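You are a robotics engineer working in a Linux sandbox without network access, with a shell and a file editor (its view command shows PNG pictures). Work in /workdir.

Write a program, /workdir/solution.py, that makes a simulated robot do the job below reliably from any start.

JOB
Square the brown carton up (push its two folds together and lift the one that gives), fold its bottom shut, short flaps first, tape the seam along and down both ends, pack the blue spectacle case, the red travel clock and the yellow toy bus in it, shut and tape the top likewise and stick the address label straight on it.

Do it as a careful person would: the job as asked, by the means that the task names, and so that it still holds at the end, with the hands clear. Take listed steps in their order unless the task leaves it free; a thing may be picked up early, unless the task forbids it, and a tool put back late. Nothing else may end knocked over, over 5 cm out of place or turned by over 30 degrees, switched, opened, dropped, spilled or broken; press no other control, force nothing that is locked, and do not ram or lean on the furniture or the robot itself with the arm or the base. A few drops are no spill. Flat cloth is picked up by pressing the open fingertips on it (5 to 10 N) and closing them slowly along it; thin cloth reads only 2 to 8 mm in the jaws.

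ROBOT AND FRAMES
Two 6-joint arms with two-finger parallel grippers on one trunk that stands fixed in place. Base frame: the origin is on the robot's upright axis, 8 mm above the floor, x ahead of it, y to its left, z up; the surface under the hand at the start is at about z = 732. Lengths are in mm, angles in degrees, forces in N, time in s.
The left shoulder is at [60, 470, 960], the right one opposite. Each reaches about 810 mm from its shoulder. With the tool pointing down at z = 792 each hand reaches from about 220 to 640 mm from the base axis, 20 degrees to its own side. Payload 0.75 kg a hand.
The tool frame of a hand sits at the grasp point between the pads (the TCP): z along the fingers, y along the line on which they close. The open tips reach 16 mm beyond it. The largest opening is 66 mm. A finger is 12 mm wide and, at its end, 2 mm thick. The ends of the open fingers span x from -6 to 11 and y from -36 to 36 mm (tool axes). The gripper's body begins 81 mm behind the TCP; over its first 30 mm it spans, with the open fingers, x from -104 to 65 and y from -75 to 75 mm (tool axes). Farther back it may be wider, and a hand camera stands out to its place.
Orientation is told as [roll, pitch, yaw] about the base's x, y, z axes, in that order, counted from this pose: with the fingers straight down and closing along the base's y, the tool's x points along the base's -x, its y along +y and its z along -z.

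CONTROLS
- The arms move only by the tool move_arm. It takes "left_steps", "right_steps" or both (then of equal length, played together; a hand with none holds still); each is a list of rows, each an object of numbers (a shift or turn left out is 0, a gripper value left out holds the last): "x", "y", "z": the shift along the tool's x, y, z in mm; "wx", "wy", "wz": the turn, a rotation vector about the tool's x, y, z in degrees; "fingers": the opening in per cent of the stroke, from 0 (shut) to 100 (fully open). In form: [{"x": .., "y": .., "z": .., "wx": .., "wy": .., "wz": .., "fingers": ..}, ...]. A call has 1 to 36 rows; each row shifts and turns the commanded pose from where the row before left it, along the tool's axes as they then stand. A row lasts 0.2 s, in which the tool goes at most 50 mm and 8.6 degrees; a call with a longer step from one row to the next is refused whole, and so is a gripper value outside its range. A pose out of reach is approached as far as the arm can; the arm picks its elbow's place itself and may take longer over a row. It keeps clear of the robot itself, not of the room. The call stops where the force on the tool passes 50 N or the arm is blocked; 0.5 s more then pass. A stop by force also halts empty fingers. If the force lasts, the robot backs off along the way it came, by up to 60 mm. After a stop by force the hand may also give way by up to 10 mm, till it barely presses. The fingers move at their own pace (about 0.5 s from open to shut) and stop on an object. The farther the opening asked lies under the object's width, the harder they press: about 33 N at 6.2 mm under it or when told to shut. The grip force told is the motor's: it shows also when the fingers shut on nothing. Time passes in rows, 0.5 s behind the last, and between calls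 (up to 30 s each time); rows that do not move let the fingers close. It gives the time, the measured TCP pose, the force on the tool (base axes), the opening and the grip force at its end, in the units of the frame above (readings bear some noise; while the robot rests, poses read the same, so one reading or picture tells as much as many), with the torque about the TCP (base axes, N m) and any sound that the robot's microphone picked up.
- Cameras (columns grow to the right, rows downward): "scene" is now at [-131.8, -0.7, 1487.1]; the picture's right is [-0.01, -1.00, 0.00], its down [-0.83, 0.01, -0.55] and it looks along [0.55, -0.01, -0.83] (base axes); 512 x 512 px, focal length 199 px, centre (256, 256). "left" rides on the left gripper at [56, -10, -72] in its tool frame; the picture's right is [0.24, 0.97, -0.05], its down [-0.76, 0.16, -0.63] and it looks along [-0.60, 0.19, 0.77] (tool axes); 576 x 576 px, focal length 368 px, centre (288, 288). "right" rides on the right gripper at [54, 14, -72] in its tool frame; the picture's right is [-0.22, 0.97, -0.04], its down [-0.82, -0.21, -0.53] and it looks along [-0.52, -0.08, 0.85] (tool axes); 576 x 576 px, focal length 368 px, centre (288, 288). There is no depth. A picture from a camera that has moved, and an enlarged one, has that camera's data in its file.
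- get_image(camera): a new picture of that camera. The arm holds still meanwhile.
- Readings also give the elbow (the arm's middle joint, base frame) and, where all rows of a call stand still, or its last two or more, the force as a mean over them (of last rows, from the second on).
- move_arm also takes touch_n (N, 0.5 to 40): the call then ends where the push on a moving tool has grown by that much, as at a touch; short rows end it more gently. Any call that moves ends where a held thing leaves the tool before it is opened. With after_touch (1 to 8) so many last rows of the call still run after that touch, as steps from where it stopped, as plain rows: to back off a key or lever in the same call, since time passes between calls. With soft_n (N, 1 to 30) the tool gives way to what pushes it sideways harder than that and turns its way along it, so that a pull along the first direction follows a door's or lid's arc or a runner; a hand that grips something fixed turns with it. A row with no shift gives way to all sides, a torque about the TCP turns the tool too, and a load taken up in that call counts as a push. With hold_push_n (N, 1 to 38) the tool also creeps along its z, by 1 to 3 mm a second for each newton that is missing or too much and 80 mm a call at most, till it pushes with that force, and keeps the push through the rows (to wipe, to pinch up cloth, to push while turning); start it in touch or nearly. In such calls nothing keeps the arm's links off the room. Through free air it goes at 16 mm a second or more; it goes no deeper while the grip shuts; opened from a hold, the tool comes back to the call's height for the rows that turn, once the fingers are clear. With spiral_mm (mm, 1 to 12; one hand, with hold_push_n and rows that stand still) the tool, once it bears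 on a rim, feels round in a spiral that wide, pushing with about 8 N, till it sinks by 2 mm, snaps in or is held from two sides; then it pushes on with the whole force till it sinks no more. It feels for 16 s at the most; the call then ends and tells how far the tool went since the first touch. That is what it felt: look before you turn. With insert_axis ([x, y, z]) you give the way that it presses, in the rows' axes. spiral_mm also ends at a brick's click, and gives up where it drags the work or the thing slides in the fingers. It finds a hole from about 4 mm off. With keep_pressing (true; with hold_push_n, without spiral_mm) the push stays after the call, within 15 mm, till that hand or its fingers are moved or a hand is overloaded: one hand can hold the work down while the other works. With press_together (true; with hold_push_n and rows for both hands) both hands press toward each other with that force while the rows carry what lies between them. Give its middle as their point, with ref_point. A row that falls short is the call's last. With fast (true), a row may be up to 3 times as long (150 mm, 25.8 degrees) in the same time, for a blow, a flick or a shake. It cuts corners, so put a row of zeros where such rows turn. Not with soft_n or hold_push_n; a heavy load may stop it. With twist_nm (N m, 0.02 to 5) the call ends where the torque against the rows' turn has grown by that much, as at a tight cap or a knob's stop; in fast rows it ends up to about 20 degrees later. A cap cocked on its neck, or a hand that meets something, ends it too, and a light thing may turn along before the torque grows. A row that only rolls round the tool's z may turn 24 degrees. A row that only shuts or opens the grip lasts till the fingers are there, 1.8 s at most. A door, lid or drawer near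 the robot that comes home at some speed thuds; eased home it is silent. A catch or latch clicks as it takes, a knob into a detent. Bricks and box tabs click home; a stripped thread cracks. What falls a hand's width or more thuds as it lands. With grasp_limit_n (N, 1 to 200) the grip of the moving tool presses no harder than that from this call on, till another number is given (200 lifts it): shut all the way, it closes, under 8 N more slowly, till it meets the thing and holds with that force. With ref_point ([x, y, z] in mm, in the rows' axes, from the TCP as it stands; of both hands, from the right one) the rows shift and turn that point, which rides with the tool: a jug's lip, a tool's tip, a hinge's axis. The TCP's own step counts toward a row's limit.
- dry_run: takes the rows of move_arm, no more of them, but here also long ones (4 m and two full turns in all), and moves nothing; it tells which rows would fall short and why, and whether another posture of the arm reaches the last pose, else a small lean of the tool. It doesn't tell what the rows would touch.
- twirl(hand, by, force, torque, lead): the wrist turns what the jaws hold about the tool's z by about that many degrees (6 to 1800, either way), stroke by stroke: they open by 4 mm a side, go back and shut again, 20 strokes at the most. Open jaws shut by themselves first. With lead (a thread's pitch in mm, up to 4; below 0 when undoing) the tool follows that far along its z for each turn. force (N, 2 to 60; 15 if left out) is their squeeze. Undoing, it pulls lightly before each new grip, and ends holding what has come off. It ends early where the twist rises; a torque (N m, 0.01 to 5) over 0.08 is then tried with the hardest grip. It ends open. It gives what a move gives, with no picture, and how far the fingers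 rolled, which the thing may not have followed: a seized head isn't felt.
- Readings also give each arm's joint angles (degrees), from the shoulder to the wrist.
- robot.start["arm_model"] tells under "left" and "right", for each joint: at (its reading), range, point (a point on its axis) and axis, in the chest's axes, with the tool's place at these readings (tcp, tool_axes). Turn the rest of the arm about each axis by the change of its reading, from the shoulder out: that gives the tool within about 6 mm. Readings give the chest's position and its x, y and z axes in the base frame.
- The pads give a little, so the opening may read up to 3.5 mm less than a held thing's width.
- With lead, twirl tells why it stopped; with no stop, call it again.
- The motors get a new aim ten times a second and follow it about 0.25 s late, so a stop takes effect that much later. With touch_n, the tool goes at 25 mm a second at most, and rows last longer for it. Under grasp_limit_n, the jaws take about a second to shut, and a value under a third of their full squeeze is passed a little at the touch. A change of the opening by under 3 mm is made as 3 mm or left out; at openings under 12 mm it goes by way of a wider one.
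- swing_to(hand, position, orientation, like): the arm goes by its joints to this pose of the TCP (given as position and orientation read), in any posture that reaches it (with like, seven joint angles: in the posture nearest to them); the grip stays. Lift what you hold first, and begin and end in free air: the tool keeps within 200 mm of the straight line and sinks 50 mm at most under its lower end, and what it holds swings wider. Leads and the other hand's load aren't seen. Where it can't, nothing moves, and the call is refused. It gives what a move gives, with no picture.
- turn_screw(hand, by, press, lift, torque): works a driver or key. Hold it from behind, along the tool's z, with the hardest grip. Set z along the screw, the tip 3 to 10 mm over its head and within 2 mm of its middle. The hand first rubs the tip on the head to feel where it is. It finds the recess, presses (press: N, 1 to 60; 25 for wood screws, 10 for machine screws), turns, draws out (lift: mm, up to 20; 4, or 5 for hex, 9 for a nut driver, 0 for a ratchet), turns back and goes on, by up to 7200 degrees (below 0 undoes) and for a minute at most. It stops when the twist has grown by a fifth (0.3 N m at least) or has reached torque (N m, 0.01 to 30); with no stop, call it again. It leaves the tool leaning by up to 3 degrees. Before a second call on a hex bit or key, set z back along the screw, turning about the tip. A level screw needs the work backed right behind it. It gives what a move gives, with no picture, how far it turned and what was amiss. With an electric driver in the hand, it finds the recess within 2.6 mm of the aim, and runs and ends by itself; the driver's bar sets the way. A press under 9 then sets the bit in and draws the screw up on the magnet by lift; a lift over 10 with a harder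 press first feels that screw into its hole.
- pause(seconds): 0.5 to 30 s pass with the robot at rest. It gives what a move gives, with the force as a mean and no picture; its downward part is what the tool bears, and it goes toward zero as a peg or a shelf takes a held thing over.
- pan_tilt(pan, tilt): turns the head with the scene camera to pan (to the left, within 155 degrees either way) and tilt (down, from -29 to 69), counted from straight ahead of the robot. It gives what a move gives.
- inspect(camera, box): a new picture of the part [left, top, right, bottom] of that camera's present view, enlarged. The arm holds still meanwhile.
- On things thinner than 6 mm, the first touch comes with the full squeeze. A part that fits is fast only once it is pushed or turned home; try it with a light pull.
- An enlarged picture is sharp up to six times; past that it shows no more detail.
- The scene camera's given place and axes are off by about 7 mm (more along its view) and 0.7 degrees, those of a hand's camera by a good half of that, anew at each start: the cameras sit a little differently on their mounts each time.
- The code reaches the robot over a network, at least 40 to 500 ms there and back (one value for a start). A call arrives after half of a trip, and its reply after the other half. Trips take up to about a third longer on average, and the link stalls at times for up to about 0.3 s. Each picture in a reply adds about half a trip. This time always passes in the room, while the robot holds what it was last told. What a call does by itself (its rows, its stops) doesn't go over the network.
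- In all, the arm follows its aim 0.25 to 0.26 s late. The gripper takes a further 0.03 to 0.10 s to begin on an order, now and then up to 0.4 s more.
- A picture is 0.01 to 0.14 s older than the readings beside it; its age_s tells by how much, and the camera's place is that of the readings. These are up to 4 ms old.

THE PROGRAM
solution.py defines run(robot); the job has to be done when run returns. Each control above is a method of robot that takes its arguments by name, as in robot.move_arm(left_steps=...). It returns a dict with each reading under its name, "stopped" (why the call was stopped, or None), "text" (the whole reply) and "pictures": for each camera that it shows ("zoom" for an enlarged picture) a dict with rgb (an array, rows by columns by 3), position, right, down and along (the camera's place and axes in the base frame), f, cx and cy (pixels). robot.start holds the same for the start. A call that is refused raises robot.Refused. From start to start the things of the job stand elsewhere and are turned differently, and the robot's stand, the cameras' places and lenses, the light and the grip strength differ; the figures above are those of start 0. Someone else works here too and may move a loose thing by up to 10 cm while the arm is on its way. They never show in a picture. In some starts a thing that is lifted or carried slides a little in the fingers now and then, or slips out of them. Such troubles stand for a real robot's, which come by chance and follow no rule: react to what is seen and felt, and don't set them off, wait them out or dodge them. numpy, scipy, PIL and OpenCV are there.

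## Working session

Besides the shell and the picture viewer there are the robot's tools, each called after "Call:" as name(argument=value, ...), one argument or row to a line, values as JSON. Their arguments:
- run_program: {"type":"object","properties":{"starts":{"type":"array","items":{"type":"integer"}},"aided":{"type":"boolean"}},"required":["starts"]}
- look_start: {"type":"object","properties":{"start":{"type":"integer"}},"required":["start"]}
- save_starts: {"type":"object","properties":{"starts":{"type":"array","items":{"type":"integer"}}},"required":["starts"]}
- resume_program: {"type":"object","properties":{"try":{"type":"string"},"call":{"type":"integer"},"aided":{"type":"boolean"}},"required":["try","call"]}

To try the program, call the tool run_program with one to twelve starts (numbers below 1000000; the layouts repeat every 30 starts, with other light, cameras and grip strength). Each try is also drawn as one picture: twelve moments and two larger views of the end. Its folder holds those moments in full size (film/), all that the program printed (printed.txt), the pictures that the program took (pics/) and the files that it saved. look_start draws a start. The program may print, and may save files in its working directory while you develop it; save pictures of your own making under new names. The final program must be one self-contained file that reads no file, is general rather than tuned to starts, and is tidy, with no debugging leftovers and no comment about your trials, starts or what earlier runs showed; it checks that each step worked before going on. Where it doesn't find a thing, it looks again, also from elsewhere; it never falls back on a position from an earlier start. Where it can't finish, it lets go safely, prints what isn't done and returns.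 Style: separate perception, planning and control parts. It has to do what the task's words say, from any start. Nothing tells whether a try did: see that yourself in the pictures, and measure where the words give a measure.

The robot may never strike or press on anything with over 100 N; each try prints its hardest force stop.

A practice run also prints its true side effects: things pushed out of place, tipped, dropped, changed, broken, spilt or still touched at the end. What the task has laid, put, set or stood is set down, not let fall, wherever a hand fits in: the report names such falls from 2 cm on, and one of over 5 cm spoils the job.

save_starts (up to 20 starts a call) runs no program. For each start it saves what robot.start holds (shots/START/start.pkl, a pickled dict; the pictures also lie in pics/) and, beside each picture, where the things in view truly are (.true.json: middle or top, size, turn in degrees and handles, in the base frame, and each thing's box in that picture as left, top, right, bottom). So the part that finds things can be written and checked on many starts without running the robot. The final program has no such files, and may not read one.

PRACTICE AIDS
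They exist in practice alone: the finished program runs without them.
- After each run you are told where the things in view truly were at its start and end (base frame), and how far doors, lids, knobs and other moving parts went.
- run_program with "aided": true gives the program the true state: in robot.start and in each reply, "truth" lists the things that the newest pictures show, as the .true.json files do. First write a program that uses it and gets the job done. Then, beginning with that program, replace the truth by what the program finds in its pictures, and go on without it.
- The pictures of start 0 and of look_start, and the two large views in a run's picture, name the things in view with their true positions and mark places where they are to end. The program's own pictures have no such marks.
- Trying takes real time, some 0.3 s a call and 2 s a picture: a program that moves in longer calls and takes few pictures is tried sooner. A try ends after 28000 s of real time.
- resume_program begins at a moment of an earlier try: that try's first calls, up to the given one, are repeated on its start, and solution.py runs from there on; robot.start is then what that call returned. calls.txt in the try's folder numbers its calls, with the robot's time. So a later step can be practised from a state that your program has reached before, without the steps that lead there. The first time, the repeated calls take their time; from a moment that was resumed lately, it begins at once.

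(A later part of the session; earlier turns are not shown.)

```bash
cd /workdir; for s in 101 108 124 135 143 144 146 136; do echo "--- $s"; grep -E "^room|^felt|PRINT|^span" runs/134_start$s/log.txt | tr '\n' '|' | cut -c1-1500; echo; done
```

```text
--- 101
room 0.54 [60, 71, 23]|felt [0.6]|room 0.54 [49, 12, 23]|felt [-0.2, 0.5]|room 0.74 [-7, 4, 4] bus|PRINT Once more, since the toy bus had to be pulled nearer.|room 0.74 [-6, 4, 4]|felt [-0.2, 0.3]|room 1.38 [0, 0, 0]|span 13 22.4|span 17 2.4|

--- 108
room 0.88 [-20, 3, 6]|felt [0.1, -0.1]|room 0.88 [-7, -1, 0]|felt [0.1, -0.0]|room 0.88 [-7, 0, 2]|felt [0.3, -0.3]|room 0.88 [-6, -1, 2]|felt [0.1, -0.1]|room 0.88 [-7, 0, 2]|felt [-0.2, -0.4]|room 0.88 [-7, -1, 2]|felt [0.3, -0.5]|room 0.88 [-6, -1, 3]|felt [-0.1, -0.0]|room 0.88 [-5, -2, 2]|felt [0.2, -0.3]|room 0.88 [-5, -1, 2]|felt [-0.0, -0.3]|room 0.88 [-4, -2, 2]|felt [0.1, -0.4]|room 0.88 [-1, -1, 2]|felt [0.1, -0.2]|room 1.13 [0, 0, 0]|span 13 -0.4|PRINT Once more, since the carton does not stay square.|room 1.44 [0, 0, 0]|span 13 -3.0|

--- 124
room 0.55 [-22, -1, 53] bus|room 0.55 [-22, -2, 53]|felt [-0.4, 0.0]|room 0.43 [-36, 3, 28]|felt [-0.6, 0.2]|room 1.32 [0, 0, 0]|span 13 -0.1|

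--- 135
room 0.87 [72, 148, 21] case|room 0.87 [72, 148, 21]|felt [0.2]|room 0.87 [70, 91, 17]|felt [-0.2]|room 0.87 [53, 32, 15]|felt [1.2, -0.3]|room 0.87 [-3, 3, 2]|felt [0.9, 0.1]|room 1.14 [0, 0, 0]|span 13 0.9|

--- 143
room 1.04 [26, -55, 40]|felt [0.1, -0.0]|room 0.84 [0, 15, 12] bus|room 0.84 [0, 15, 12]|felt [0.3, -0.9]|room 0.84 [-5, 0, 2]|felt [0.2, -1.1]|room 0.84 [-5, 1, 2]|felt [0.1, -1.2]|room 0.84 [-4, -1, 1]|felt [0.5, -0.9]|room 0.84 [-4, 0, 1]|felt [0.4, -1.3]|room 1.01 [0, 0, 0]|span 13 0.1|

--- 144
room 0.87 [-18, 25, 22] case bus|room 0.87 [-18, 25, 22] bus|room 0.87 [-18, 25, 21]|felt [-1.0, -0.4]|room 0.87 [-3, 3, 1]|felt [-0.5, -0.6]|room 0.87 [-4, 4, 1]|felt [-0.7, -0.8]|room 1.0 [0, 0, 0]|span 13 -0.5|

--- 146
room 0.89 [55, -34, 2]|felt [0.4, -1.2]|room 1.83 [0, 0, 0]|span 13 1.3|

--- 136
room 0.62 [-16, -1, 24]|felt [-0.2, -0.1]|room 0.81 [-7, -18, 2]|felt [-0.2, -0.5]|room 0.81 [-8, -6, 2]|felt [-0.4, -0.4]|room 0.81 [-8, -5, 2]|felt [-0.3, 0.0]|room 0.99 [0, 0, 0]|span 13 20.1|span 17 19.9|span 21 20.1|PRINT Once more, since the folds do not give.|room 0.81 [-3, -10, 2]|felt [0.2, 0.1]|room 0.81 [-5, -2, 2]|felt [-0.0, -0.2]|room 0.81 [-7, -2, 1]|felt [-0.1, 3.3]|room 0.81 [-6, -1, 2]|felt [-0.2, 3.2]|room 0.81 [-5, -1, 2]|felt [-0.1, -0.4]|room 0.81 [-5, 0, 2]|felt [-0.2, -0.5]|room 0.81 [-7, 0, 1]|felt [0.5, -0.2]|room 0.81 [-8, -1, 1]|felt [0.2, 0.0]|room 0.81 [-7, -1, 1]|felt [0.4, 1.6]|room 0.81 [-7, -1, 1]|felt [-0.3, -0.0]|room 0.81 [-8, 0, 1]|felt [0.0, -0.3]|room 0.81 [-7, 0, 1]|felt [3.5, 0.0]|room 0.81 [-6, -3, 1]|felt [0.1, 3.4]|room 0.81 [-6, -2, 1]|felt [0.2, -0.4]|span 13 20.4|span 17 20.3|span 21 -43.7|PRINT Once more, since a fold has slipped off the fingertips.|room 0.62 [5, -19, 2]|felt [-0.3, -0.3]|room 0.81 [-2, -22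, 1]|felt [0.1, -0.5]|room 0.81 [-5, -2, 1]|felt [0.2, -0.3]|room 0.81 [-5, -2, 2]|felt [-0.2, -0.4]|room 0.81 [-5, -2, 1]|felt [0.2, -0.2]|room 0.81 [-6, -2, 1]|felt [0.2, -0.3]|room 0.81 [-3, 0, 1]|felt [-0.3, 0.1]|room 0.81 [-3, -1, 1]|felt [-0.1, -0.2]|room 1.51 [0, 0, 0]|span 13 -4.4|PRINT Once more, since the carton does not stay square.|room 1.41 [0, 0, 0]|span 13 -1.9|
```

```bash
cd /workdir; bash dev/s.sh '134_start108' | sed -n '/^room 0.88 \[-20/,/^room 0.88 \[-6, -1, 2/p' | cut -c1-170; sed -n '/^class Kinematics/,$p' src/b_robot.py | sed -n '/def lead/,/^$/p'
```

```text
room 0.88 [-20,3,6]
#61 t=137 view [395,-230,745] -96 0
  carton q=0.35 len=3449 [387,-229,747] yaw -96 corner 2 [0,0,0,0]
#62 feel_table L [398,-108,746] sf[5,-1,2] F[-2,4,4] w0 R [363,-486,747] sf[2,0,1] F[1,0,1] w0
#63 feel_table L [398,-108,746] sf[4,0,0] F[-2,5,6] w0 R [363,-486,746] sf[1,0,0] F[-1,-1,5] w0
#64 feel_table L [399,-110,746] sf[3,2,-1] F[-4,5,7] w0 R [364,-486,746] sf[1,0,-1] F[-2,0,9] w0
felt [0.1,-0.1]
#65 slide_flat_carton L [397,-119,749] sf[5,5,-1] F[-1,3,1] w0 R [362,-477,747] sf[3,-3,0] F[0,-1,-1] w0
#66 slide_flat_carton L [401,-121,749] sf[0,1,-3] F[-2,9,2] w0 R [364,-477,747] sf[2,3,0] F[0,-6,-2] w0
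#67 slide_flat_carton L [395,-119,749] sf[-4,0,-4] F[3,0,-2] w0 R [367,-475,747] sf[-1,1,-1] F[1,-4,-1] w0
#68 slide_flat_carton L [387,-118,749] sf[-5,0,-6] F[3,-1,-1] w0 R [367,-474,747] sf[-1,1,-1] F[1,-4,0] w0
#69 slide_flat_carton L [378,-117,749] sf[-5,0,-7] F[3,-1,-1] w0 R [368,-474,747] sf[-3,1,-1] F[2,-4,0] w0
#70 slide_flat_carton L [368,-116,749] sf[-5,0,-9] F[2,-1,0] w0 R [368,-474,747] sf[-3,2,-1] F[2,-4,1] w0
#71 slide_flat_carton L [364,-113,747] sf[0,3,-8] F[2,-4,-1] w0 R [365,-476,746] sf[0,-2,0] F[-1,1,2] w0
#72 slide_flat_carton L [362,-108,747] sf[1,4,-8] F[1,-4,0] w0 R [364,-483,746] sf[1,-1,-1] F[-1,2,2] w0
#73 slide_flat_carton L [364,-102,782] sf[-1,-2,-1] F[1,-3,-2] w0 R [363,-485,780] sf[2,1,1] F[0,0,-2] w0
#74 t=157 view [376,-225,745] -90 0
  carton q=0.35 len=3342 [367,-224,747] yaw -90.4 corner 2.3 [0,0,0,0]
#75 t=157 view [376,-225,745] -90 0
  carton q=0.35 len=3338 [368,-224,747] yaw -90.3 corner 2 [0,0,0,0]
room 0.88 [-7,-1,0]
#78 t=174 view [376,-225,745] -90 0
  carton q=0.35 len=2972 [368,-224,747] yaw -90.3 corner 2 [0,0,0,0]
#79 feel_table L [369,-99,747] sf[2,-3,2] F[-2,4,4] w0 R [337,-487,748] sf[2,2,0] F[0,0,1] w0
#80 feel_table L [369,-100,747] sf[2,-3,0] F[-2,5,6] w0 R [337,-487,746] sf[2,2,0] F[0,0,1] w0
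#81 feel_table L [370,-101,746] sf[1,-2,-1] F[-2,6,7] w0 R [337,-487,746] sf[2,2,-1] F[-4,-1,9] w0
felt [0.1,-0]
#82 slide_flat_carton L [367,-113,751] sf[4,4,-3] F[-1,3,1] w0 R [339,-478,746] sf[0,-1,1] F[0,-2,-1] w0
#83 slide_flat_carton L [369,-117,749] sf[2,2,-4] F[-2,6,3] w0 R [341,-475,747] sf[-2,2,1] F[0,-6,-1] w0
#84 slide_flat_carton L [371,-117,749] sf[-2,2,-5] F[-2,6,9] w0 R [339,-475,748] sf[-2,1,0] F[2,-4,-2] w0
#85 slide_flat_carton L [370,-116,748] sf[-3,1,-5] F[3,0,3] w0 R [338,-475,747] sf[-2,1,-1] F[1,-3,-1] w0
#86 slide_flat_carton L [367,-116,746] sf[-2,0,-4] F[2,-1,2] w0 R [336,-475,747] sf[-1,1,-1] F[2,-2,0] w0
#87 slide_flat_carton L [364,-116,747] sf[-1,0,-4] F[2,-2,0] w0 R [335,-475,746] sf[-2,0,0] F[1,-2,-1] w0
#88 slide_flat_carton L [360,-114,748] sf[2,5,-5] F[1,-4,-2] w0 R [332,-479,746] sf[1,-1,0] F[0,0,0] w0
#89 slide_flat_carton L [362,-105,747] sf[1,2,-4] F[1,-5,-1] w0 R [330,-487,746] sf[3,0,0] F[-1,0,0] w0
#90 slide_flat_carton L [363,-104,782] sf[0,0,-1] F[1,-2,-2] w0 R [331,-488,780] sf[2,2,1] F[-1,0,-2] w0
#91 t=194 view [378,-226,745] -92 0
  carton q=0.35 len=3005 [368,-224,747] yaw -92.3 corner 3.2 [0,0,0,0]
#92 t=194 view [378,-226,745] -92 0
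  carton q=0.34 len=2960 [369,-225,747] yaw -92.1 corner 2 [0,0,0,0]
room 0.88 [-7,0,2]
#95 t=204 view [378,-226,745] -92 0
  carton q=0.35 len=3030 [369,-225,747] yaw -91.9 corner 2 [0,0,0,0]
#96 feel_table L [378,-102,747] sf[-1,-2,2] F[-1,3,5] w0 R [332,-485,747] sf[1,0,1] F[0,0,2] w0
#97 feel_table L [378,-102,747] sf[-1,-2,0] F[0,1,4] w0 R [331,-485,746] sf[1,0,0] F[-1,-1,4] w0
#98 feel_table L [378,-102,747] sf[-1,-2,-1] F[-1,3,5] w0 R [332,-485,746] sf[1,0,-1] F[-5,-1,12] w0
felt [0.3,-0.3]
#99 slide_flat_carton L [372,-115,749] sf[5,5,-1] F[-1,4,1] w0 R [331,-478,746] sf[1,-2,1] F[0,0,-2] w0
#100 slide_flat_carton L [373,-118,749] sf[3,2,-3] F[-1,8,1] w0 R [334,-476,748] sf[-1,2,-1] F[0,-6,-2] w0
#101 slide_flat_carton L [374,-118,749] sf[-1,2,-4] F[2,1,1] w0 R [334,-475,747] sf[-1,1,-1] F[-1,-6,0] w0
#102 slide_flat_carton L [372,-117,749] sf[-3,1,-5] F[2,-1,0] w0 R [334,-475,747] sf[-1,1,-1] F[1,-3,2] w0
#103 slide_flat_carton L [370,-116,749] sf[-4,1,-7] F[3,-1,-1] w0 R [334,-474,747] sf[-1,0,-1] F[1,-4,2] w0
#104 slide_flat_carton L [369,-116,749] sf[-6,1,-8] F[3,0,-1] w0 R [334,-474,747] sf[-1,0,-2] F[1,-3,3] w0
#105 slide_flat_carton L [364,-113,746] sf[-1,4,-7] F[3,-4,0] w0 R [331,-475,746] sf[1,-5,-1] F[-1,2,3] w0
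#106 slide_flat_carton L [361,-108,747] sf[1,4,-7] F[1,-5,1] w0 R [331,-479,746] sf[1,-7,-1] F[-2,5,8] w0
#107 slide_flat_carton L [362,-102,781] sf[1,-2,0] F[0,-2,-1] w0 R [333,-488,781] sf[0,2,0] F[0,0,-2] w0
#108 t=224 view [376,-225,745] -92 0
  carton q=0.35 len=3020 [366,-223,747] yaw -91.5 corner 3.5 [0,0,0,0]
#109 t=224 view [376,-225,745] -92 0
  carton q=0.35 len=2980 [368,-224,747] yaw -91.5 corner 2 [0,0,0,0]
room 0.88 [-6,-1,2]
#112 t=235 view [376,-225,745] -92 0
  carton q=0.36 len=3025 [367,-224,747] yaw -91.2 corner 2 [0,0,0,0]
#113 feel_table L [375,-99,747] sf[-1,-3,2] F[-1,2,3] w0 R [332,-483,748] sf[2,-1,0] F[0,1,1] w0
#114 feel_table L [375,-100,747] sf[-2,-3,0] F[-1,2,4] w0 R [332,-483,746] sf[2,-1,0] F[-2,0,5] w0
#115 feel_table L [376,-100,746] sf[-2,-3,-1] F[-1,3,4] w0 R [332,-483,746] sf[2,-1,-1] F[-5,0,10] w0
felt [0.1,-0.1]
#116 slide_flat_carton L [368,-112,748] sf[6,3,0] F[-1,3,0] w0 R [333,-476,748] sf[1,-3,0] F[0,-1,0] w0
#117 slide_flat_carton L [371,-116,749] sf[3,1,-2] F[-2,11,2] w0 R [334,-474,747] sf[0,2,-1] F[-2,-7,2] w0
#118 slide_flat_carton L [373,-117,749] sf[-2,2,-3] F[0,3,6] w0 R [335,-474,747] sf[-1,1,-1] F[-1,-5,1] w0
#119 slide_flat_carton L [373,-117,749] sf[-4,2,-4] F[2,1,7] w0 R [335,-474,747] sf[-1,1,-2] F[2,-4,4] w0
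#120 slide_flat_carton L [372,-117,749] sf[-6,1,-5] F[4,-2,0] w0 R [334,-474,747] sf[-1,0,-2] F[1,-3,2] w0
#121 slide_flat_carton L [371,-117,749] sf[-8,1,-6] F[3,0,0] w0 R [334,-474,747] sf[-1,0,-2] F[1,-3,3] w0
#122 slide_flat_carton L [361,-114,747] sf[2,4,-5] F[2,-5,-1] w0 R [331,-476,746] sf[2,-5,-2] F[0,2,3] w0
#123 slide_flat_carton L [361,-107,746] sf[2,3,-5] F[1,-4,-1] w0 R [331,-476,746] sf[2,-10,-1] F[-2,6,12] w0
#124 slide_flat_carton L [364,-102,781] sf[-1,-2,0] F[1,-2,-1] w0 R [332,-487,779] sf[1,0,2] F[0,0,-1] w0
#125 t=254 view [377,-226,745] -92 0
  carton q=0.35 len=3031 [367,-223,747] yaw -92 corner 3.4 [0,0,0,0]
#126 t=254 view [377,-226,745] -92 0
  carton q=0.34 len=2981 [368,-225,747] yaw -91.6 corner 2 [0,0,0,0]
room 0.88 [-7,0,2]
#129 t=264 view [377,-226,745] -92 0
  carton q=0.35 len=3038 [369,-224,747] yaw -91.7 corner 2 [0,0,0,0]
#130 feel_table L [377,-99,747] sf[-2,-5,2] F[-1,5,6] w0 R [334,-485,747] sf[0,0,0] F[0,0,1] w0
#131 feel_table L [377,-99,747] sf[-2,-4,0] F[-2,5,5] w0 R [334,-484,746] sf[0,-1,0] F[-1,-1,0] w0
#132 feel_table L [377,-100,746] sf[-3,-3,-1] F[-2,4,7] w0 R [334,-484,746] sf[0,-1,-1] F[-5,-2,13] w0
felt [-0.2,-0.4]
#133 slide_flat_carton L [368,-115,749] sf[6,5,-1] F[-1,3,1] w0 R [334,-476,748] sf[0,-3,-1] F[2,0,-1] w0
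#134 slide_flat_carton L [373,-118,749] sf[2,3,-3] F[-3,10,4] w0 R [334,-475,747] sf[0,2,-1] F[-1,-4,4] w0
#135 slide_flat_carton L [373,-118,748] sf[-2,3,-5] F[0,5,9] w0 R [334,-476,747] sf[0,2,-1] F[1,-6,6] w0
#136 slide_flat_carton L [373,-117,749] sf[-5,2,-5] F[1,2,-1] w0 R [333,-475,747] sf[1,1,-1] F[1,-4,-1] w0
#137 slide_flat_carton L [372,-117,749] sf[-7,1,-7] F[2,-1,0] w0 R [333,-475,747] sf[1,1,-1] F[-1,-4,0] w0
#138 slide_flat_carton L [371,-117,749] sf[-8,1,-8] F[3,-2,0] w0 R [333,-475,747] sf[0,0,-1] F[0,-3,0] w0
#139 slide_flat_carton L [364,-114,747] sf[-1,4,-8] F[2,-4,-1] w0 R [331,-475,746] sf[2,-5,-1] F[0,2,4] w0
#140 slide_flat_carton L [362,-109,747] sf[1,5,-8] F[1,-4,0] w0 R [331,-480,746] sf[2,-6,-1] F[-2,3,5] w0
#141 slide_flat_carton L [363,-102,783] sf[0,-1,-2] F[2,-3,-1] w0 R [331,-487,781] sf[1,1,0] F[0,0,-2] w0
#142 t=284 view [378,-226,745] -92 0
  carton q=0.35 len=3021 [368,-223,747] yaw -92.4 corner 3.5 [0,0,0,0]
#143 t=284 view [378,-226,745] -92 0
  carton q=0.34 len=2959 [369,-224,747] yaw -92.1 corner 2 [0,0,0,0]
room 0.88 [-7,-1,2]
#146 t=295 view [378,-226,745] -92 0
  carton q=0.34 len=3039 [369,-224,747] yaw -92.1 corner 2 [0,0,0,0]
#147 feel_table L [378,-100,747] sf[-2,-4,2] F[0,-1,1] w0 R [331,-484,748] sf[2,-1,0] F[1,1,1] w0
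#148 feel_table L [378,-100,747] sf[-2,-3,0] F[0,1,4] w0 R [332,-484,746] sf[1,0,0] F[0,0,1] w0
#149 feel_table L [379,-100,747] sf[-2,-3,-1] F[-2,4,6] w0 R [332,-484,746] sf[1,0,-1] F[-2,0,5] w0
#150 feel_table L [379,-100,747] sf[-2,-3,-1] F[-2,4,7] w0 R [332,-484,745] sf[1,0,-2] F[-5,-2,14] w0
felt [0.3,-0.5]
#151 slide_flat_carton L [371,-114,750] sf[5,5,-2] F[-1,3,1] w0 R [333,-476,747] sf[0,-2,0] F[1,0,-1] w0
#152 slide_flat_carton L [374,-116,749] sf[2,1,-4] F[-2,10,4] w0 R [334,-474,747] sf[-1,1,0] F[-2,-6,4] w0
#153 slide_flat_carton L [375,-117,748] sf[-2,2,-4] F[1,5,6] w0 R [334,-474,747] sf[-1,1,-1] F[1,-5,3] w0
#154 slide_flat_carton L [373,-116,749] sf[-3,1,-4] F[2,-2,0] w0 R [334,-474,747] sf[-1,0,-1] F[0,-3,0] w0
#155 slide_flat_carton L [372,-116,750] sf[-6,0,-6] F[4,-1,1] w0 R [332,-474,746] sf[0,0,-1] F[0,-4,3] w0
#156 slide_flat_carton L [371,-116,750] sf[-8,0,-9] F[3,0,0] w0 R [332,-474,746] sf[1,-1,-1] F[0,-3,3] w0
#157 slide_flat_carton L [363,-113,747] sf[0,3,-7] F[1,-3,0] w0 R [330,-475,746] sf[2,-6,-1] F[-2,2,6] w0
#158 slide_flat_carton L [361,-109,747] sf[1,5,-7] F[0,-4,1] w0 R [330,-479,746] sf[3,-7,-1] F[-2,4,5] w0
#159 slide_flat_carton L [363,-101,782] sf[-1,-3,-1] F[2,-3,-1] w0 R [330,-487,780] sf[3,1,1] F[1,0,-1] w0
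#160 t=316 view [377,-225,745] -93 0
  carton q=0.34 len=3067 [367,-223,747] yaw -92.8 corner 3.2 [0,0,0,0]
#161 t=316 view [377,-225,745] -93 0
  carton q=0.34 len=2971 [369,-224,747] yaw -92.6 corner 2 [0,0,0,0]
room 0.88 [-6,-1,3]
#164 t=328 view [377,-225,745] -93 0
  carton q=0.35 len=3063 [369,-224,747] yaw -92.5 corner 2 [0,0,0,0]
#165 feel_table L [379,-99,747] sf[-2,-4,2] F[-3,5,6] w0 R [328,-484,747] sf[2,0,1] F[0,0,2] w0
#166 feel_table L [379,-99,746] sf[-2,-3,0] F[-3,4,5] w0 R [328,-483,746] sf[2,-1,1] F[-2,-2,8] w0
#167 feel_table L [379,-100,746] sf[-2,-3,-1] F[-2,5,8] w0 R [328,-483,746] sf[2,-1,1] F[-3,-2,7] w0
felt [-0.1,-0]
#168 slide_flat_carton L [372,-112,748] sf[5,4,0] F[-2,4,1] w0 R [329,-477,747] sf[1,-1,0] F[1,0,0] w0
#169 slide_flat_carton L [375,-116,749] sf[1,1,-2] F[-3,10,3] w0 R [330,-473,747] sf[1,1,0] F[1,-5,-1] w0
#170 slide_flat_carton L [376,-116,748] sf[-3,1,-3] F[1,1,3] w0 R [331,-473,748] sf[0,1,-1] F[0,-5,1] w0
#171 slide_flat_carton L [375,-116,749] sf[-6,0,-4] F[2,1,0] w0 R [332,-473,747] sf[0,0,0] F[-1,-2,5] w0
#172 slide_flat_carton L [374,-116,749] sf[-8,0,-6] F[4,0,0] w0 R [331,-474,746] sf[1,0,1] F[-1,-2,4] w0
#173 slide_flat_carton L [371,-116,749] sf[-8,0,-7] F[4,1,0] w0 R [331,-474,746] sf[2,-1,0] F[0,-3,2] w0
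#174 slide_flat_carton L [364,-113,747] sf[-1,3,-7] F[2,-4,-1] w0 R [329,-474,746] sf[4,-6,0] F[-2,3,3] w0
#175 slide_flat_carton L [363,-109,747] sf[0,5,-7] F[1,-4,-1] w0 R [331,-481,746] sf[2,-6,0] F[-4,2,10] w0
#176 slide_flat_carton L [362,-101,780] sf[1,-3,1] F[2,-1,-2] w0 R [331,-487,780] sf[2,0,1] F[0,0,-2] w0
#177 t=348 view [376,-225,745] -92 0
  carton q=0.34 len=3077 [366,-222,747] yaw -92.5 corner 3.6 [0,0,0,0]
#178 t=348 view [376,-225,745] -92 0
  carton q=0.35 len=2970 [367,-224,747] yaw -92.1 corner 2 [0,0,0,0]
room 0.88 [-5,-2,2]
#181 t=360 view [376,-225,745] -92 0
  carton q=0.35 len=3062 [368,-224,747] yaw -92.1 corner 2 [0,0,0,0]
#182 feel_table L [376,-99,746] sf[-2,-4,2] F[0,2,4] w0 R [330,-483,747] sf[1,-1,1] F[2,0,1] w0
#183 feel_table L [376,-99,746] sf[-2,-4,0] F[-2,4,6] w0 R [330,-483,746] sf[0,-1,0] F[1,0,1] w0
#184 feel_table L [377,-99,747] sf[-2,-3,-1] F[-2,4,7] w0 R [330,-483,746] sf[1,0,-1] F[-2,0,10] w0
felt [0.2,-0.3]
#185 slide_flat_carton L [369,-113,748] sf[5,5,0] F[-1,3,1] w0 R [329,-476,748] sf[1,-2,0] F[1,-1,-1] w0
#186 slide_flat_carton L [372,-117,749] sf[2,2,-2] F[-4,10,4] w0 R [330,-474,747] sf[2,2,-1] F[-3,-7,4] w0
#187 slide_flat_carton L [373,-118,748] sf[-2,3,-2] F[0,5,7] w0 R [330,-475,747] sf[1,2,-2] F[-2,-7,9] w0
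#188 slide_flat_carton L [372,-116,749] sf[-3,1,-3] F[3,0,-2] w0 R [330,-474,747] sf[2,1,-1] F[0,-2,1] w0
#189 slide_flat_carton L [372,-116,749] sf[-6,1,-5] F[2,1,0] w0 R [330,-474,747] sf[3,0,-1] F[-2,-4,4] w0
#190 slide_flat_carton L [370,-116,749] sf[-7,0,-6] F[2,1,0] w0 R [331,-474,746] sf[2,-1,-1] F[0,-2,2] w0
#191 slide_flat_carton L [363,-112,747] sf[-1,2,-5] F[2,-4,-1] w0 R [328,-475,746] sf[4,-6,-1] F[-2,2,2] w0
#192 slide_flat_carton L [362,-107,747] sf[1,4,-5] F[-1,-4,0] w0 R [329,-480,746] sf[4,-7,0] F[-2,3,5] w0
#193 slide_flat_carton L [362,-103,783] sf[0,-1,-2] F[1,-3,-2] w0 R [330,-486,780] sf[2,0,1] F[0,0,-1] w0
#194 t=380 view [376,-225,745] -92 0
  carton q=0.35 len=2993 [367,-223,747] yaw -92.4 corner 2.9 [0,0,0,0]
#195 t=380 view [376,-225,745] -92 0
  carton q=0.35 len=2958 [368,-224,747] yaw -92.1 corner 2 [0,0,0,0]
room 0.88 [-5,-1,2]
#198 t=392 view [376,-225,745] -92 0
  carton q=0.35 len=3062 [368,-224,747] yaw -92.1 corner 2 [0,0,0,0]
#199 feel_table L [379,-99,746] sf[-4,-4,2] F[-2,2,4] w0 R [328,-483,748] sf[3,-1,0] F[1,0,1] w0
#200 feel_table L [379,-99,746] sf[-4,-4,0] F[-1,4,5] w0 R [328,-482,746] sf[3,-2,1] F[-3,-1,6] w0
#201 feel_table L [379,-99,746] sf[-4,-3,-1] F[-2,4,7] w0 R [329,-482,746] sf[2,-2,-1] F[-6,0,13] w0
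felt [-0,-0.3]
#202 slide_flat_carton L [369,-115,747] sf[6,6,0] F[-1,4,1] w0 R [330,-475,747] sf[1,-3,0] F[1,0,-3] w0
#203 slide_flat_carton L [374,-116,746] sf[1,2,1] F[-2,9,3] w0 R [331,-474,747] sf[1,2,0] F[0,-7,2] w0
#204 slide_flat_carton L [373,-116,747] sf[-1,1,1] F[3,0,0] w0 R [330,-474,747] sf[2,1,-1] F[0,-5,1] w0
#205 slide_flat_carton L [372,-115,748] sf[-4,0,0] F[3,-1,-2] w0 R [330,-473,746] sf[2,0,0] F[0,-3,2] w0
#206 slide_flat_carton L [372,-115,748] sf[-6,0,0] F[2,0,-2] w0 R [330,-473,746] sf[3,-1,0] F[-2,-4,1] w0
#207 slide_flat_carton L [369,-115,748] sf[-6,-1,0] F[2,-1,0] w0 R [330,-473,746] sf[3,-1,0] F[-2,-3,4] w0
#208 slide_flat_carton L [364,-113,750] sf[-1,4,-3] F[1,-3,-2] w0 R [329,-474,746] sf[4,-7,0] F[-3,2,6] w0
#209 slide_flat_carton L [362,-107,746] sf[1,3,-2] F[1,-2,0] w0 R [329,-479,746] sf[3,-7,0] F[-3,4,8] w0
#210 slide_flat_carton L [364,-102,781] sf[-1,-2,0] F[1,-3,-1] w0 R [329,-486,780] sf[4,0,1] F[-1,-1,-2] w0
#211 t=411 view [375,-225,745] -92 0
  carton q=0.34 len=3062 [364,-221,747] yaw -92.6 corner 3.9 [0,0,0,0]
#212 t=411 view [375,-225,745] -92 0
  carton q=0.34 len=2968 [366,-224,747] yaw -92.1 corner 2 [0,0,0,0]
room 0.88 [-4,-2,2]
#215 t=424 view [375,-225,745] -92 0
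  carton q=0.35 len=3063 [366,-224,747] yaw -91.9 corner 2 [0,0,0,0]
#216 feel_table L [379,-99,746] sf[-5,-3,2] F[-1,4,5] w0 R [328,-482,747] sf[1,-1,0] F[0,0,1] w0
#217 feel_table L [379,-99,746] sf[-5,-3,0] F[-2,5,5] w0 R [328,-483,746] sf[1,-1,0] F[0,-1,1] w0
#218 feel_table L [379,-99,746] sf[-5,-3,-1] F[-2,5,7] w0 R [329,-482,746] sf[1,-1,-1] F[-4,-1,10] w0
felt [0.1,-0.4]
#219 slide_flat_carton L [367,-115,747] sf[6,6,1] F[-2,4,1] w0 R [329,-475,747] sf[1,-3,0] F[1,0,-1] w0
#220 slide_flat_carton L [373,-117,747] sf[0,2,1] F[-1,8,2] w0 R [329,-475,746] sf[1,3,0] F[0,-6,-2] w0
#221 slide_flat_carton L [373,-117,747] sf[-3,2,1] F[2,-1,2] w0 R [329,-474,746] sf[2,2,0] F[0,-5,0] w0
#222 slide_flat_carton L [371,-115,748] sf[-3,0,0] F[2,-1,-2] w0 R [329,-474,747] sf[2,0,0] F[0,-2,1] w0
#223 slide_flat_carton L [370,-115,748] sf[-5,0,0] F[2,-1,-2] w0 R [328,-473,746] sf[4,0,0] F[-1,-3,0] w0
#224 slide_flat_carton L [369,-115,747] sf[-6,-1,0] F[3,0,-3] w0 R [328,-473,746] sf[5,-2,1] F[-4,-4,7] w0
#225 slide_flat_carton L [363,-113,750] sf[0,3,-2] F[1,-3,-2] w0 R [328,-476,746] sf[5,-4,1] F[-1,1,0] w0
#226 slide_flat_carton L [362,-108,747] sf[1,5,-1] F[2,-5,-1] w0 R [329,-485,747] sf[4,-2,1] F[-2,0,2] w0
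#227 slide_flat_carton L [363,-104,782] sf[0,0,-1] F[1,-3,-1] w0 R [329,-485,779] sf[3,-1,2] F[0,1,-2] w0
#228 t=443 view [372,-225,745] -92 0
  carton q=0.35 len=3048 [362,-223,747] yaw -92 corner 3.5 [0,0,0,0]
#229 t=443 view [372,-225,745] -92 0
  carton q=0.35 len=2935 [364,-224,747] yaw -92 corner 2 [0,0,0,0]
room 0.88 [-1,-1,2]
#232 t=456 view [372,-225,745] -92 0
  carton q=0.35 len=3227 [364,-224,747] yaw -91.6 corner 2 [0,0,0,0]
#233 feel_table L [334,-101,746] sf[-1,-3,2] F[-3,4,7] w0 R [323,-483,746] sf[5,-2,2] F[0,-1,2] w0
#234 feel_table L [335,-102,746] sf[-1,-2,0] F[-3,6,8] w0 R [324,-483,746] sf[4,-2,1] F[-2,0,3] w0
#235 feel_table L [335,-102,746] sf[-2,-2,0] F[-2,3,7] w0 R [324,-483,746] sf[4,-2,-1] F[-6,0,10] w0
felt [0.1,-0.2]
#236 slide_flat_carton L [330,-115,748] sf[3,5,0] F[-2,4,0] w0 R [326,-476,747] sf[2,-3,0] F[1,-1,-2] w0
#237 slide_flat_carton L [331,-118,746] sf[1,2,1] F[-2,8,3] w0 R [327,-474,747] sf[1,1,0] F[1,-6,0] w0
#238 slide_flat_carton L [332,-118,746] sf[-1,1,1] F[0,2,4] w0 R [327,-474,747] sf[2,1,0] F[-1,-4,1] w0
#239 slide_flat_carton L [332,-118,746] sf[-3,1,1] F[2,-1,0] w0 R [327,-474,746] sf[4,0,1] F[-4,-6,8] w0
#240 slide_flat_carton L [330,-119,746] sf[-4,1,1] F[2,0,-1] w0 R [329,-474,747] sf[2,0,1] F[-1,-4,1] w0
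#241 slide_flat_carton L [328,-118,746] sf[-3,0,1] F[3,0,-2] w0 R [330,-474,747] sf[3,-1,0] F[0,-4,0] w0
#242 slide_flat_carton L [326,-117,749] sf[0,4,-2] F[3,-4,-2] w0 R [328,-475,746] sf[5,-6,1] F[-2,1,4] w0
#243 slide_flat_carton L [326,-107,746] sf[-1,0,-1] F[2,-4,-2] w0 R [328,-480,746] sf[5,-6,1] F[-2,3,4] w0
#244 slide_flat_carton L [327,-106,782] sf[-2,0,-1] F[1,0,-1] w0 R [330,-487,779] sf[3,0,2] F[0,0,-2] w0
#245 t=476 view [370,-224,745] -91 0
  carton q=0.34 len=3198 [360,-221,747] yaw -91 corner 3.5 [0,0,0,0]
#246 t=476 view [370,-224,745] -91 0
  carton q=0.34 len=3172 [362,-223,747] yaw -90.8 corner 2 [0,0,0,0]
room 1.13 [0,0,0]
#248 travel L [362,-98,774] sf[1,-3,8] F[-1,2,1] w14
#250 t=494 view [370,-224,745] -91 0
  carton q=0.34 len=3426 [362,-223,747] yaw -90.8 corner 2 [0,0,0,0]
#251 take_folds L [364,-108,748] sf[0,0,-1] F[-1,5,6] w14 R [358,-479,747] sf[0,0,0] F[-2,-3,13] w44
#252 take_folds R [360,-468,749] sf[-1,3,1] F[1,-2,0] w44
height -1.0
#253 take_folds R [359,-468,750] sf[-1,3,1] F[1,-3,-2] w44
height -0.3
#254 press_folds L [364,-108,748] sf[0,0,0] F[-1,10,9] w14 R [357,-468,750] sf[1,1,1] F[1,-6,-1] w44
#255 press_folds L [364,-109,748] sf[0,1,0] F[-1,16,9] w13 R [357,-464,777] sf[2,0,1] F[0,-13,0] w44
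#256 press_folds L [364,-108,748] sf[0,0,0] F[0,9,8] w14 R [358,-432,841] sf[1,0,-1] F[0,-8,3] w44
span 13 -0.4
#257 press_folds L [363,-109,753] sf[0,1,0] F[1,5,-3] w14 R [358,-396,869] sf[1,-1,-1] F[-1,-5,5] w44
#258 press_folds L [343,-166,750] sf[-6,-3,5] F[1,5,4] w14 R [377,-378,889] sf[1,-3,-1] F[2,-3,3] w44
#259 press_folds L [341,-165,749] sf[-5,-3,5] F[0,3,0] w14 R [376,-376,888] sf[2,-5,0] F[4,-1,16] w44
#260 overbend L [317,-59,890] sf[-2,-1,1] F[1,-2,0] w14
#261 press_folds R [353,-289,840] sf[7,3,7] F[-1,-3,2] w44
#262 overbend R [380,-394,955] sf[2,-1,2] F[0,0,-2] w44
#263 t=530 view [338,-153,745] -76 0
  carton q=0.32 len=3127 [329,-152,747] yaw -75.8 corner 60.3 [0,0,0,0]
PRINT Once more,since the carton does not stay square.
#264 back_off L [317,-57,891] sf[-1,-3,1] F[2,-2,-1] w14
#265 withdraw L [318,-57,915] sf[-2,-3,0] F[0,0,-2] w14
#266 t=539 view [338,-153,745] -76 0
  carton q=0.32 len=3045 [329,-152,747] yaw -75.8 corner 60.3 [0,0,0,0]
room 1.44 [0,0,0]
#269 t=554 view [338,-153,745] -76 0
  carton q=0.33 len=2473 [328,-152,747] yaw -75.3 corner 60.3 [0,0,0,0]
#270 take_folds L [298,-40,748] sf[1,0,-1] F[0,3,4] w14 R [374,-330,860] sf[1,-1,3] F[1,0,1] w44
#271 take_folds R [375,-318,870] sf[-3,2,-1] F[3,-1,2] w44
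height 1.5
#272 take_folds R [375,-321,868] sf[-3,5,-1] F[1,-4,6] w44
height -0.6
#273 press_folds L [298,-40,748] sf[1,0,0] F[-1,5,5] w14 R [374,-319,869] sf[-2,0,-2] F[2,-5,10] w44
#274 press_folds L [297,-40,748] sf[2,1,0] F[-2,9,2] w14 R [372,-314,872] sf[0,-4,-4] F[3,-7,14] w44
#275 press_folds L [297,-40,748] sf[2,1,0] F[-2,11,0] w14 R [373,-314,872] sf[-1,-4,-4] F[2,-6,13] w44
span 13 -3.0
#276 press_folds L [297,-45,760] sf[2,6,-6] F[0,1,-1] w14 R [373,-315,872] sf[-1,-3,-4] F[1,-4,8] w44
#277 press_folds L [308,-74,758] sf[-1,5,-4] F[-1,3,1] w14 R [311,-280,884] sf[6,-5,3] F[-2,-2,-1] w44
#278 press_folds L [308,-74,758] sf[-1,5,-4] F[-1,2,0] w14 R [310,-281,883] sf[7,-4,4] F[1,0,6] w44
#279 overbend L [305,41,893] sf[-3,0,-2] F[2,-1,-1] w14
#280 press_folds R [308,-196,847] sf[5,8,0] F[-4,-8,21] w45
#281 overbend R [317,-301,955] sf[1,1,2] F[0,0,-2] w44
#282 t=588 view [341,-171,745] -82 0
  carton q=0.35 len=3271 [332,-171,747] yaw -81.5 corner 83.5 [0,0,0,0]
== square_up done #282 t=588
    def lead(self, q, moving, push, load):
        """How far the command must lie beyond the angles q for the soft joints to get there.
```

```bash
cd /workdir; cat > tmp/e.py <<'E'
import sys; sys.path.insert(0,'/workdir/dev')
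from sub import *
between('p_','    def slide_flat_carton(self, place):','    def make_room(self):','''    def skim(self, ways, table, across):
        """Lead fingertips along just above the table, where they would wedge, making up for their sideways lag."""
        rises, leads = dict.fromkeys(ways, 1.5), dict.fromkeys(ways, 0.0)
        for index in range(len(ways['right']) - 1):
            count = int(max(way[index].pose.gap(way[index + 1].pose)[0] for way in ways.values()) / 10) + 1
            for share in np.arange(1, count + 1) / count:
                goals = {side: way[index].toward(way[index + 1], share) for side, way in ways.items()}
                shifts = {side: (table[side] + rises[side]) * UP + leads[side] * across for side in ways}
                self.rig.move(step=5, **{side: goal._replace(pose=goal.pose.shifted(shifts[side]))
                                         for side, goal in goals.items()})
                for side, goal in goals.items():
                    arm = self.arms[side]
                    lag = goal.pose.at(TIP) + (table[side] + 1) * UP - arm.tip
                    rises[side] = max(rises[side] + min(lag[2], 0) + (arm.force[2] > 6), -2)
                    leads[side] = np.clip(leads[side] + 0.7 * lag @ across, -12, 12) * goal.push.any()

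    def slide_flat_carton(self, place):
        carton, (moved, ways) = self.scene.carton, plan_sliding(self.scene, place).needed
        self.travel_both({side: way[0] for side, way in ways.items()})
        self.check_unmoved(self.find_carton(carton, shear=0).base, carton.base)
        table = self.feel_table({side: way[1].pose for side, way in ways.items()})
        log('felt', f1(list(table.values())))
        self.skim({side: way[1:-2] + way[-3:-1] for side, way in ways.items()}, table, moved.base.R[:, 1])
        self.rig.move(step=10, **{side: way[-1] for side, way in ways.items()})
        self.scene.carton = moved

''')
E
python3 tmp/e.py; grep -n "class Goal" -A14 src/b_robot.py; python3 build.py square_up 134_start108 get_ready 134_start136 get_ready 134_start143 get_ready; grep "get_ready done" runs/134_start{108,136,143}/log.txt
```

```text
103:class Goal(namedtuple('Goal', 'pose width push', defaults=(None, None, NO_PUSH))):
104-    """Where a hand is to go (None: it stays), its opening (None: as it is) and the force that it is to exert there."""
105-
106-    def toward(self, other, share):
107-        width = None if other.width is None else self.width + share * (other.width - self.width)
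108-        return Goal(self.pose.toward(other.pose, share), width, self.push + share * (other.push - self.push))
109-
110-
111-def as_goals(way):
112-    return [Goal(step) if isinstance(step, Pose) else step for step in (way if isinstance(way, list) else [way])]
113-
114-
115-class Kinematics:
116-    """One arm: waist, shoulder, elbow and a three-joint wrist."""
117-
/workdir/runs/134_start108 ['#56']
/workdir/runs/134_start136 ['#58']
/workdir/runs/134_start143 ['#56']
runs/134_start108/log.txt:== get_ready done #56 t=108
runs/134_start136/log.txt:== get_ready done #58 t=95
runs/134_start143/log.txt:== get_ready done #56 t=96
```

Call:
resume_program(
  try="134_start136",
  call=58,
  aided=true,
)

```text
start 136: the program ran to its end; ended at 190 s after 45 calls; force stops 0; side effects: none; picture: runs/135_start136/film.png
truly, at the start (base frame, mm): blue spectacle case middle [420.0, 277.0, 755.0], turned 136.0 degrees; brown carton inside top [452.0, -94.0, 809.0], turned -108.0 degrees; red travel clock middle [675.0, 154.0, 748.0], turned -87.0 degrees; yellow toy bus middle [395.0, 106.0, 757.0], turned 22.0 degrees; address label middle [541.0, 84.0, 811.0], turned -94.0 degrees; label feeder middle [567.0, 82.0, 773.0], turned -94.0 degrees; brown carton back bottom flap middle [368.0, -213.0, 746.0], turned to 0.0 degrees (shut 90.0, open 0.0); brown carton left bottom flap middle [428.0, -48.0, 744.0], turned to 0.0 degrees (shut 90.0, open 0.0); brown carton front bottom flap middle [413.0, -80.0, 737.0], turned to 0.0 degrees (shut 90.0, open 0.0); brown carton back wall middle [450.0, -240.0, 746.0], turned to 178.0 degrees (shut 90.0, open 0.0); brown carton left wall middle [506.0, -74.0, 744.0], turned to 2.0 degrees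 (shut 90.0, open 0.0); brown carton back top flap middle [532.0, -268.0, 746.0], turned to 0.0 degrees (shut 90.0, open 0.0); brown carton left top flap middle [584.0, -101.0, 744.0], turned to 0.0 degrees (shut 90.0, open 0.0); brown carton front top flap middle [577.0, -135.0, 737.0], turned to 0.0 degrees (shut 90.0, open 0.0)
truly, at the end (base frame, mm): brown carton middle [430.0, -156.0, 737.0], turned -93.0 degrees; blue spectacle case middle [420.0, 277.0, 755.0], turned 136.0 degrees; red travel clock middle [675.0, 154.0, 748.0], turned -87.0 degrees; yellow toy bus middle [395.0, 106.0, 757.0], turned 22.0 degrees; address label middle [541.0, 84.0, 811.0], turned -94.0 degrees; brown carton back wall middle [428.0, -182.0, 879.0], turned to 100.7 degrees (shut 90.0, open 0.0); brown carton back bottom flap middle [342.0, -177.0, 878.0], turned to 0.4 degrees (shut 90.0, open 0.0); brown carton right wall middle [423.0, -276.0, 808.0], turned to 79.3 degrees (shut 90.0, open 0.0); brown carton left wall middle [435.0, -63.0, 809.0], turned to 79.3 degrees (shut 90.0, open 0.0); brown carton right bottom flap middle [341.0, -271.0, 808.0], turned to 0.3 degrees (shut 90.0, open 0.0); brown carton left bottom flap middle [352.0, -58.0, 808.0], turned to 0.4 degrees (shut 90.0, open 0.0); brown carton back top flap middle [514.0, -187.0, 879.0], turned to 0.0 degrees (shut 90.0, open 0.0); brown carton left top flap middle [517.0, -67.0, 809.0], turned to -0.0 degrees (shut 90.0, open 0.0); label feeder middle [567.0, 82.0, 773.0], turned -94.0 degrees; brown carton right top flap middle [505.0, -280.0, 808.0], turned to 0.0 degrees (shut 90.0, open 0.0); brown carton front bottom flap middle [343.0, -152.0, 738.0], turned to 0.9 degrees (shut 90.0, open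 0.0)
truly, parts that move: brown carton back bottom flap turns from 90 (shut) to 0 (open) degrees: 0 at the start, 0 to 0.5 on the way, 0.4 at the end; brown carton left bottom flap turns from 90 (shut) to 0 (open) degrees: 0 at the start, 0 to 0.4 on the way, 0.4 at the end; brown carton front bottom flap turns from 90 (shut) to 0 (open) degrees: 0 at the start, 0 to 0.9 on the way, 0.9 at the end; brown carton back wall turns from 90 (shut) to 0 (open) degrees: 178 at the start, 45 to 178 on the way, 100.7 at the end; brown carton left wall turns from 90 (shut) to 0 (open) degrees: 2 at the start, 2 to 135 on the way, 79.3 at the end; brown carton back top flap turns from 90 (shut) to 0 (open) degrees: 0 at the start, 0 to 0 on the way, 0 at the end; brown carton left top flap turns from 90 (shut) to 0 (open) degrees: 0 at the start, 0 to 0 on the way, -0 at the end; brown carton front top flap turns from 90 (shut) to 0 (open) degrees: 0 at the start, 0 to 0.1 on the way, 0 at the end
```

```bash
cd /workdir; bash dev/s.sh '135_start136' | cut -c1-150 | head -90
```

```text
## 135_start136
resumed at 58
#59 t=97 view  [495,-108,737] -108 0
  carton q=0.35 len=3377 [491,-107,737] yaw -108.5 corner 3.5 [0,0,0,0]
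#60 t=97 view  [495,-108,737] -108 0
  carton q=0.34 len=3288 [493,-107,737] yaw -108.5 corner 2 [0,0,0,0]
room 0.62 [-16,-1,24]
#63 t=114 view [495,-108,737] -108 0
  carton q=0.34 len=3250 [492,-107,737] yaw -108.1 corner 2 [0,0,0,0]
#64 feel_table L [436,36,735] sf[4,-1,2] F[-2,2,6] w0 R [317,-324,738] sf[4,1,0] F[-2,0,1] w0
#65 feel_table L [436,36,735] sf[4,-1,1] F[-4,4,7] w0 R [317,-324,736] sf[4,0,0] F[0,-1,2] w0
#66 feel_table L [436,36,735] sf[4,-1,1] F[-4,4,8] w0 R [317,-324,736] sf[4,0,-1] F[-2,-3,7] w0
#67 feel_table L [436,36,735] sf[4,-1,1] F[-4,3,7] w0 R [317,-323,736] sf[4,0,-2] F[-6,-5,14] w0
felt [-0.2,-0.2]
#68 skim L [433,23,737] sf[5,5,0] F[-4,3,1] w0 R [325,-315,739] sf[-2,-3,-2] F[1,0,-2] w0
#69 skim L [435,18,738] sf[5,5,-3] F[-2,7,4] w0 R [324,-311,737] sf[-1,-1,-2] F[-4,-4,5] w0
#70 skim L [433,19,740] sf[0,4,-6] F[4,-1,0] w0 R [326,-312,736] sf[2,-4,-2] F[-3,-2,5] w0
#71 skim L [422,17,738] sf[0,4,-5] F[4,-1,0] w0 R [333,-319,736] sf[0,-2,-2] F[-2,-2,2] w0
#72 skim L [413,14,738] sf[0,5,-5] F[4,-2,0] w0 R [335,-323,736] sf[1,-3,-2] F[-2,-1,2] w0
#73 skim L [405,12,738] sf[0,5,-5] F[4,-1,-1] w0 R [339,-327,736] sf[1,-3,-2] F[-3,-3,2] w0
#74 skim L [400,12,738] sf[-3,3,-5] F[3,1,0] w0 R [341,-329,736] sf[4,-5,-2] F[-6,-3,10] w0
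#75 skim L [391,11,738] sf[-3,2,-5] F[4,0,-1] w0 R [346,-331,736] sf[5,-6,-1] F[-6,-2,4] w0
#76 skim L [380,6,738] sf[0,3,-5] F[4,0,-2] w0 R [354,-339,736] sf[3,-3,-1] F[-4,-2,5] w0
#77 skim L [376,6,738] sf[-2,2,-5] F[4,-1,-1] w0 R [355,-340,736] sf[4,-5,-1] F[-3,-1,5] w0
#78 skim L [369,4,738] sf[-3,0,-5] F[4,0,0] w0 R [359,-342,736] sf[6,-6,-1] F[-5,-2,7] w0
#79 skim L [360,-2,738] sf[-3,3,-5] F[2,0,-1] w0 R [370,-349,737] sf[1,-2,-1] F[-3,-2,0] w0
#80 skim L [354,-5,738] sf[-4,3,-5] F[3,-1,-2] w0 R [372,-352,736] sf[2,-2,-1] F[-2,-2,2] w0
#81 skim L [347,-8,739] sf[-5,2,-5] F[2,0,-1] w0 R [375,-355,736] sf[2,-3,0] F[0,-2,1] w0
#82 skim L [346,-8,738] sf[-5,2,-5] F[2,1,1] w0 R [375,-355,736] sf[3,-3,0] F[-1,-1,1] w0
#83 skim L [341,-5,737] sf[0,5,-4] F[2,-4,-1] w0 R [376,-361,736] sf[3,-2,0] F[-2,0,1] w0
#84 skim L [344,4,736] sf[-1,2,-3] F[2,-4,-1] w0 R [378,-369,736] sf[2,0,0] F[-1,0,2] w0
#85 slide_flat_carton L [345,6,773] sf[0,0,-3] F[0,0,-1] w0 R [377,-370,771] sf[0,0,-1] F[2,0,-1] w0
#86 t=140 view   
  carton q=0.32 len=3081 [449,-103,737] yaw -85 corner 3 [0,0,0,0]
#87 t=140 view   
  carton q=0.32 len=3017 [451,-103,737] yaw -85 corner 2 [0,0,0,0]
room 1.09 [0,0,0]
#90 t=156 view [453,-104,737] -85 0
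  carton q=0.31 len=3586 [451,-103,737] yaw -85 corner 2 [0,0,0,0]
#91 take_folds L [442,13,738] sf[-1,-1,-1] F[-2,2,4] w14 R [472,-358,737] sf[0,0,0] F[0,0,2] w44
#92 take_folds R [474,-346,743] sf[-2,2,-3] F[-1,-1,0] w44
height 2.6
#93 take_folds R [473,-346,739] sf[-1,2,-2] F[-1,-2,1] w44
height -0.9
#94 press_folds L [442,12,738] sf[-1,0,0] F[3,5,6] w14 R [473,-345,739] sf[-1,0,-2] F[0,-6,0] w44
#95 press_folds L [442,13,738] sf[-1,0,0] F[2,9,5] w14 R [472,-342,765] sf[0,0,-1] F[1,-11,-2] w44
#96 press_folds L [441,13,738] sf[-1,0,0] F[2,6,5] w13 R [470,-310,830] sf[-1,0,-4] F[1,-9,2] w44
span 13 -0.6
#97 press_folds L [439,13,742] sf[1,-1,2] F[2,5,-4] w14 R [465,-273,859] sf[1,-2,-6] F[0,-5,3] w44
#98 press_folds L [432,-43,742] sf[-10,-7,2] F[1,8,0] w14 R [394,-260,878] sf[1,-5,-4] F[-1,-4,8] w44
#99 press_folds L [432,-43,742] sf[-10,-7,2] F[0,7,0] w14 R [394,-260,878] sf[2,-4,-4] F[1,-1,15] w44
#100 overbend L [435,59,883] sf[0,0,-2] F[3,-1,-1] w14
#101 press_folds R [398,-164,837] sf[9,-5,-4] F[-6,-5,18] w44
#102 overbend R [393,-280,942] sf[0,1,1] F[0,0,0] w44
#103 t=190 view [430,-156,737] -93 0
  carton q=0.32 len=3846 [427,-156,737] yaw -93.2 corner 80 [0,0,0,0]
== square_up done #103 t=190
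```

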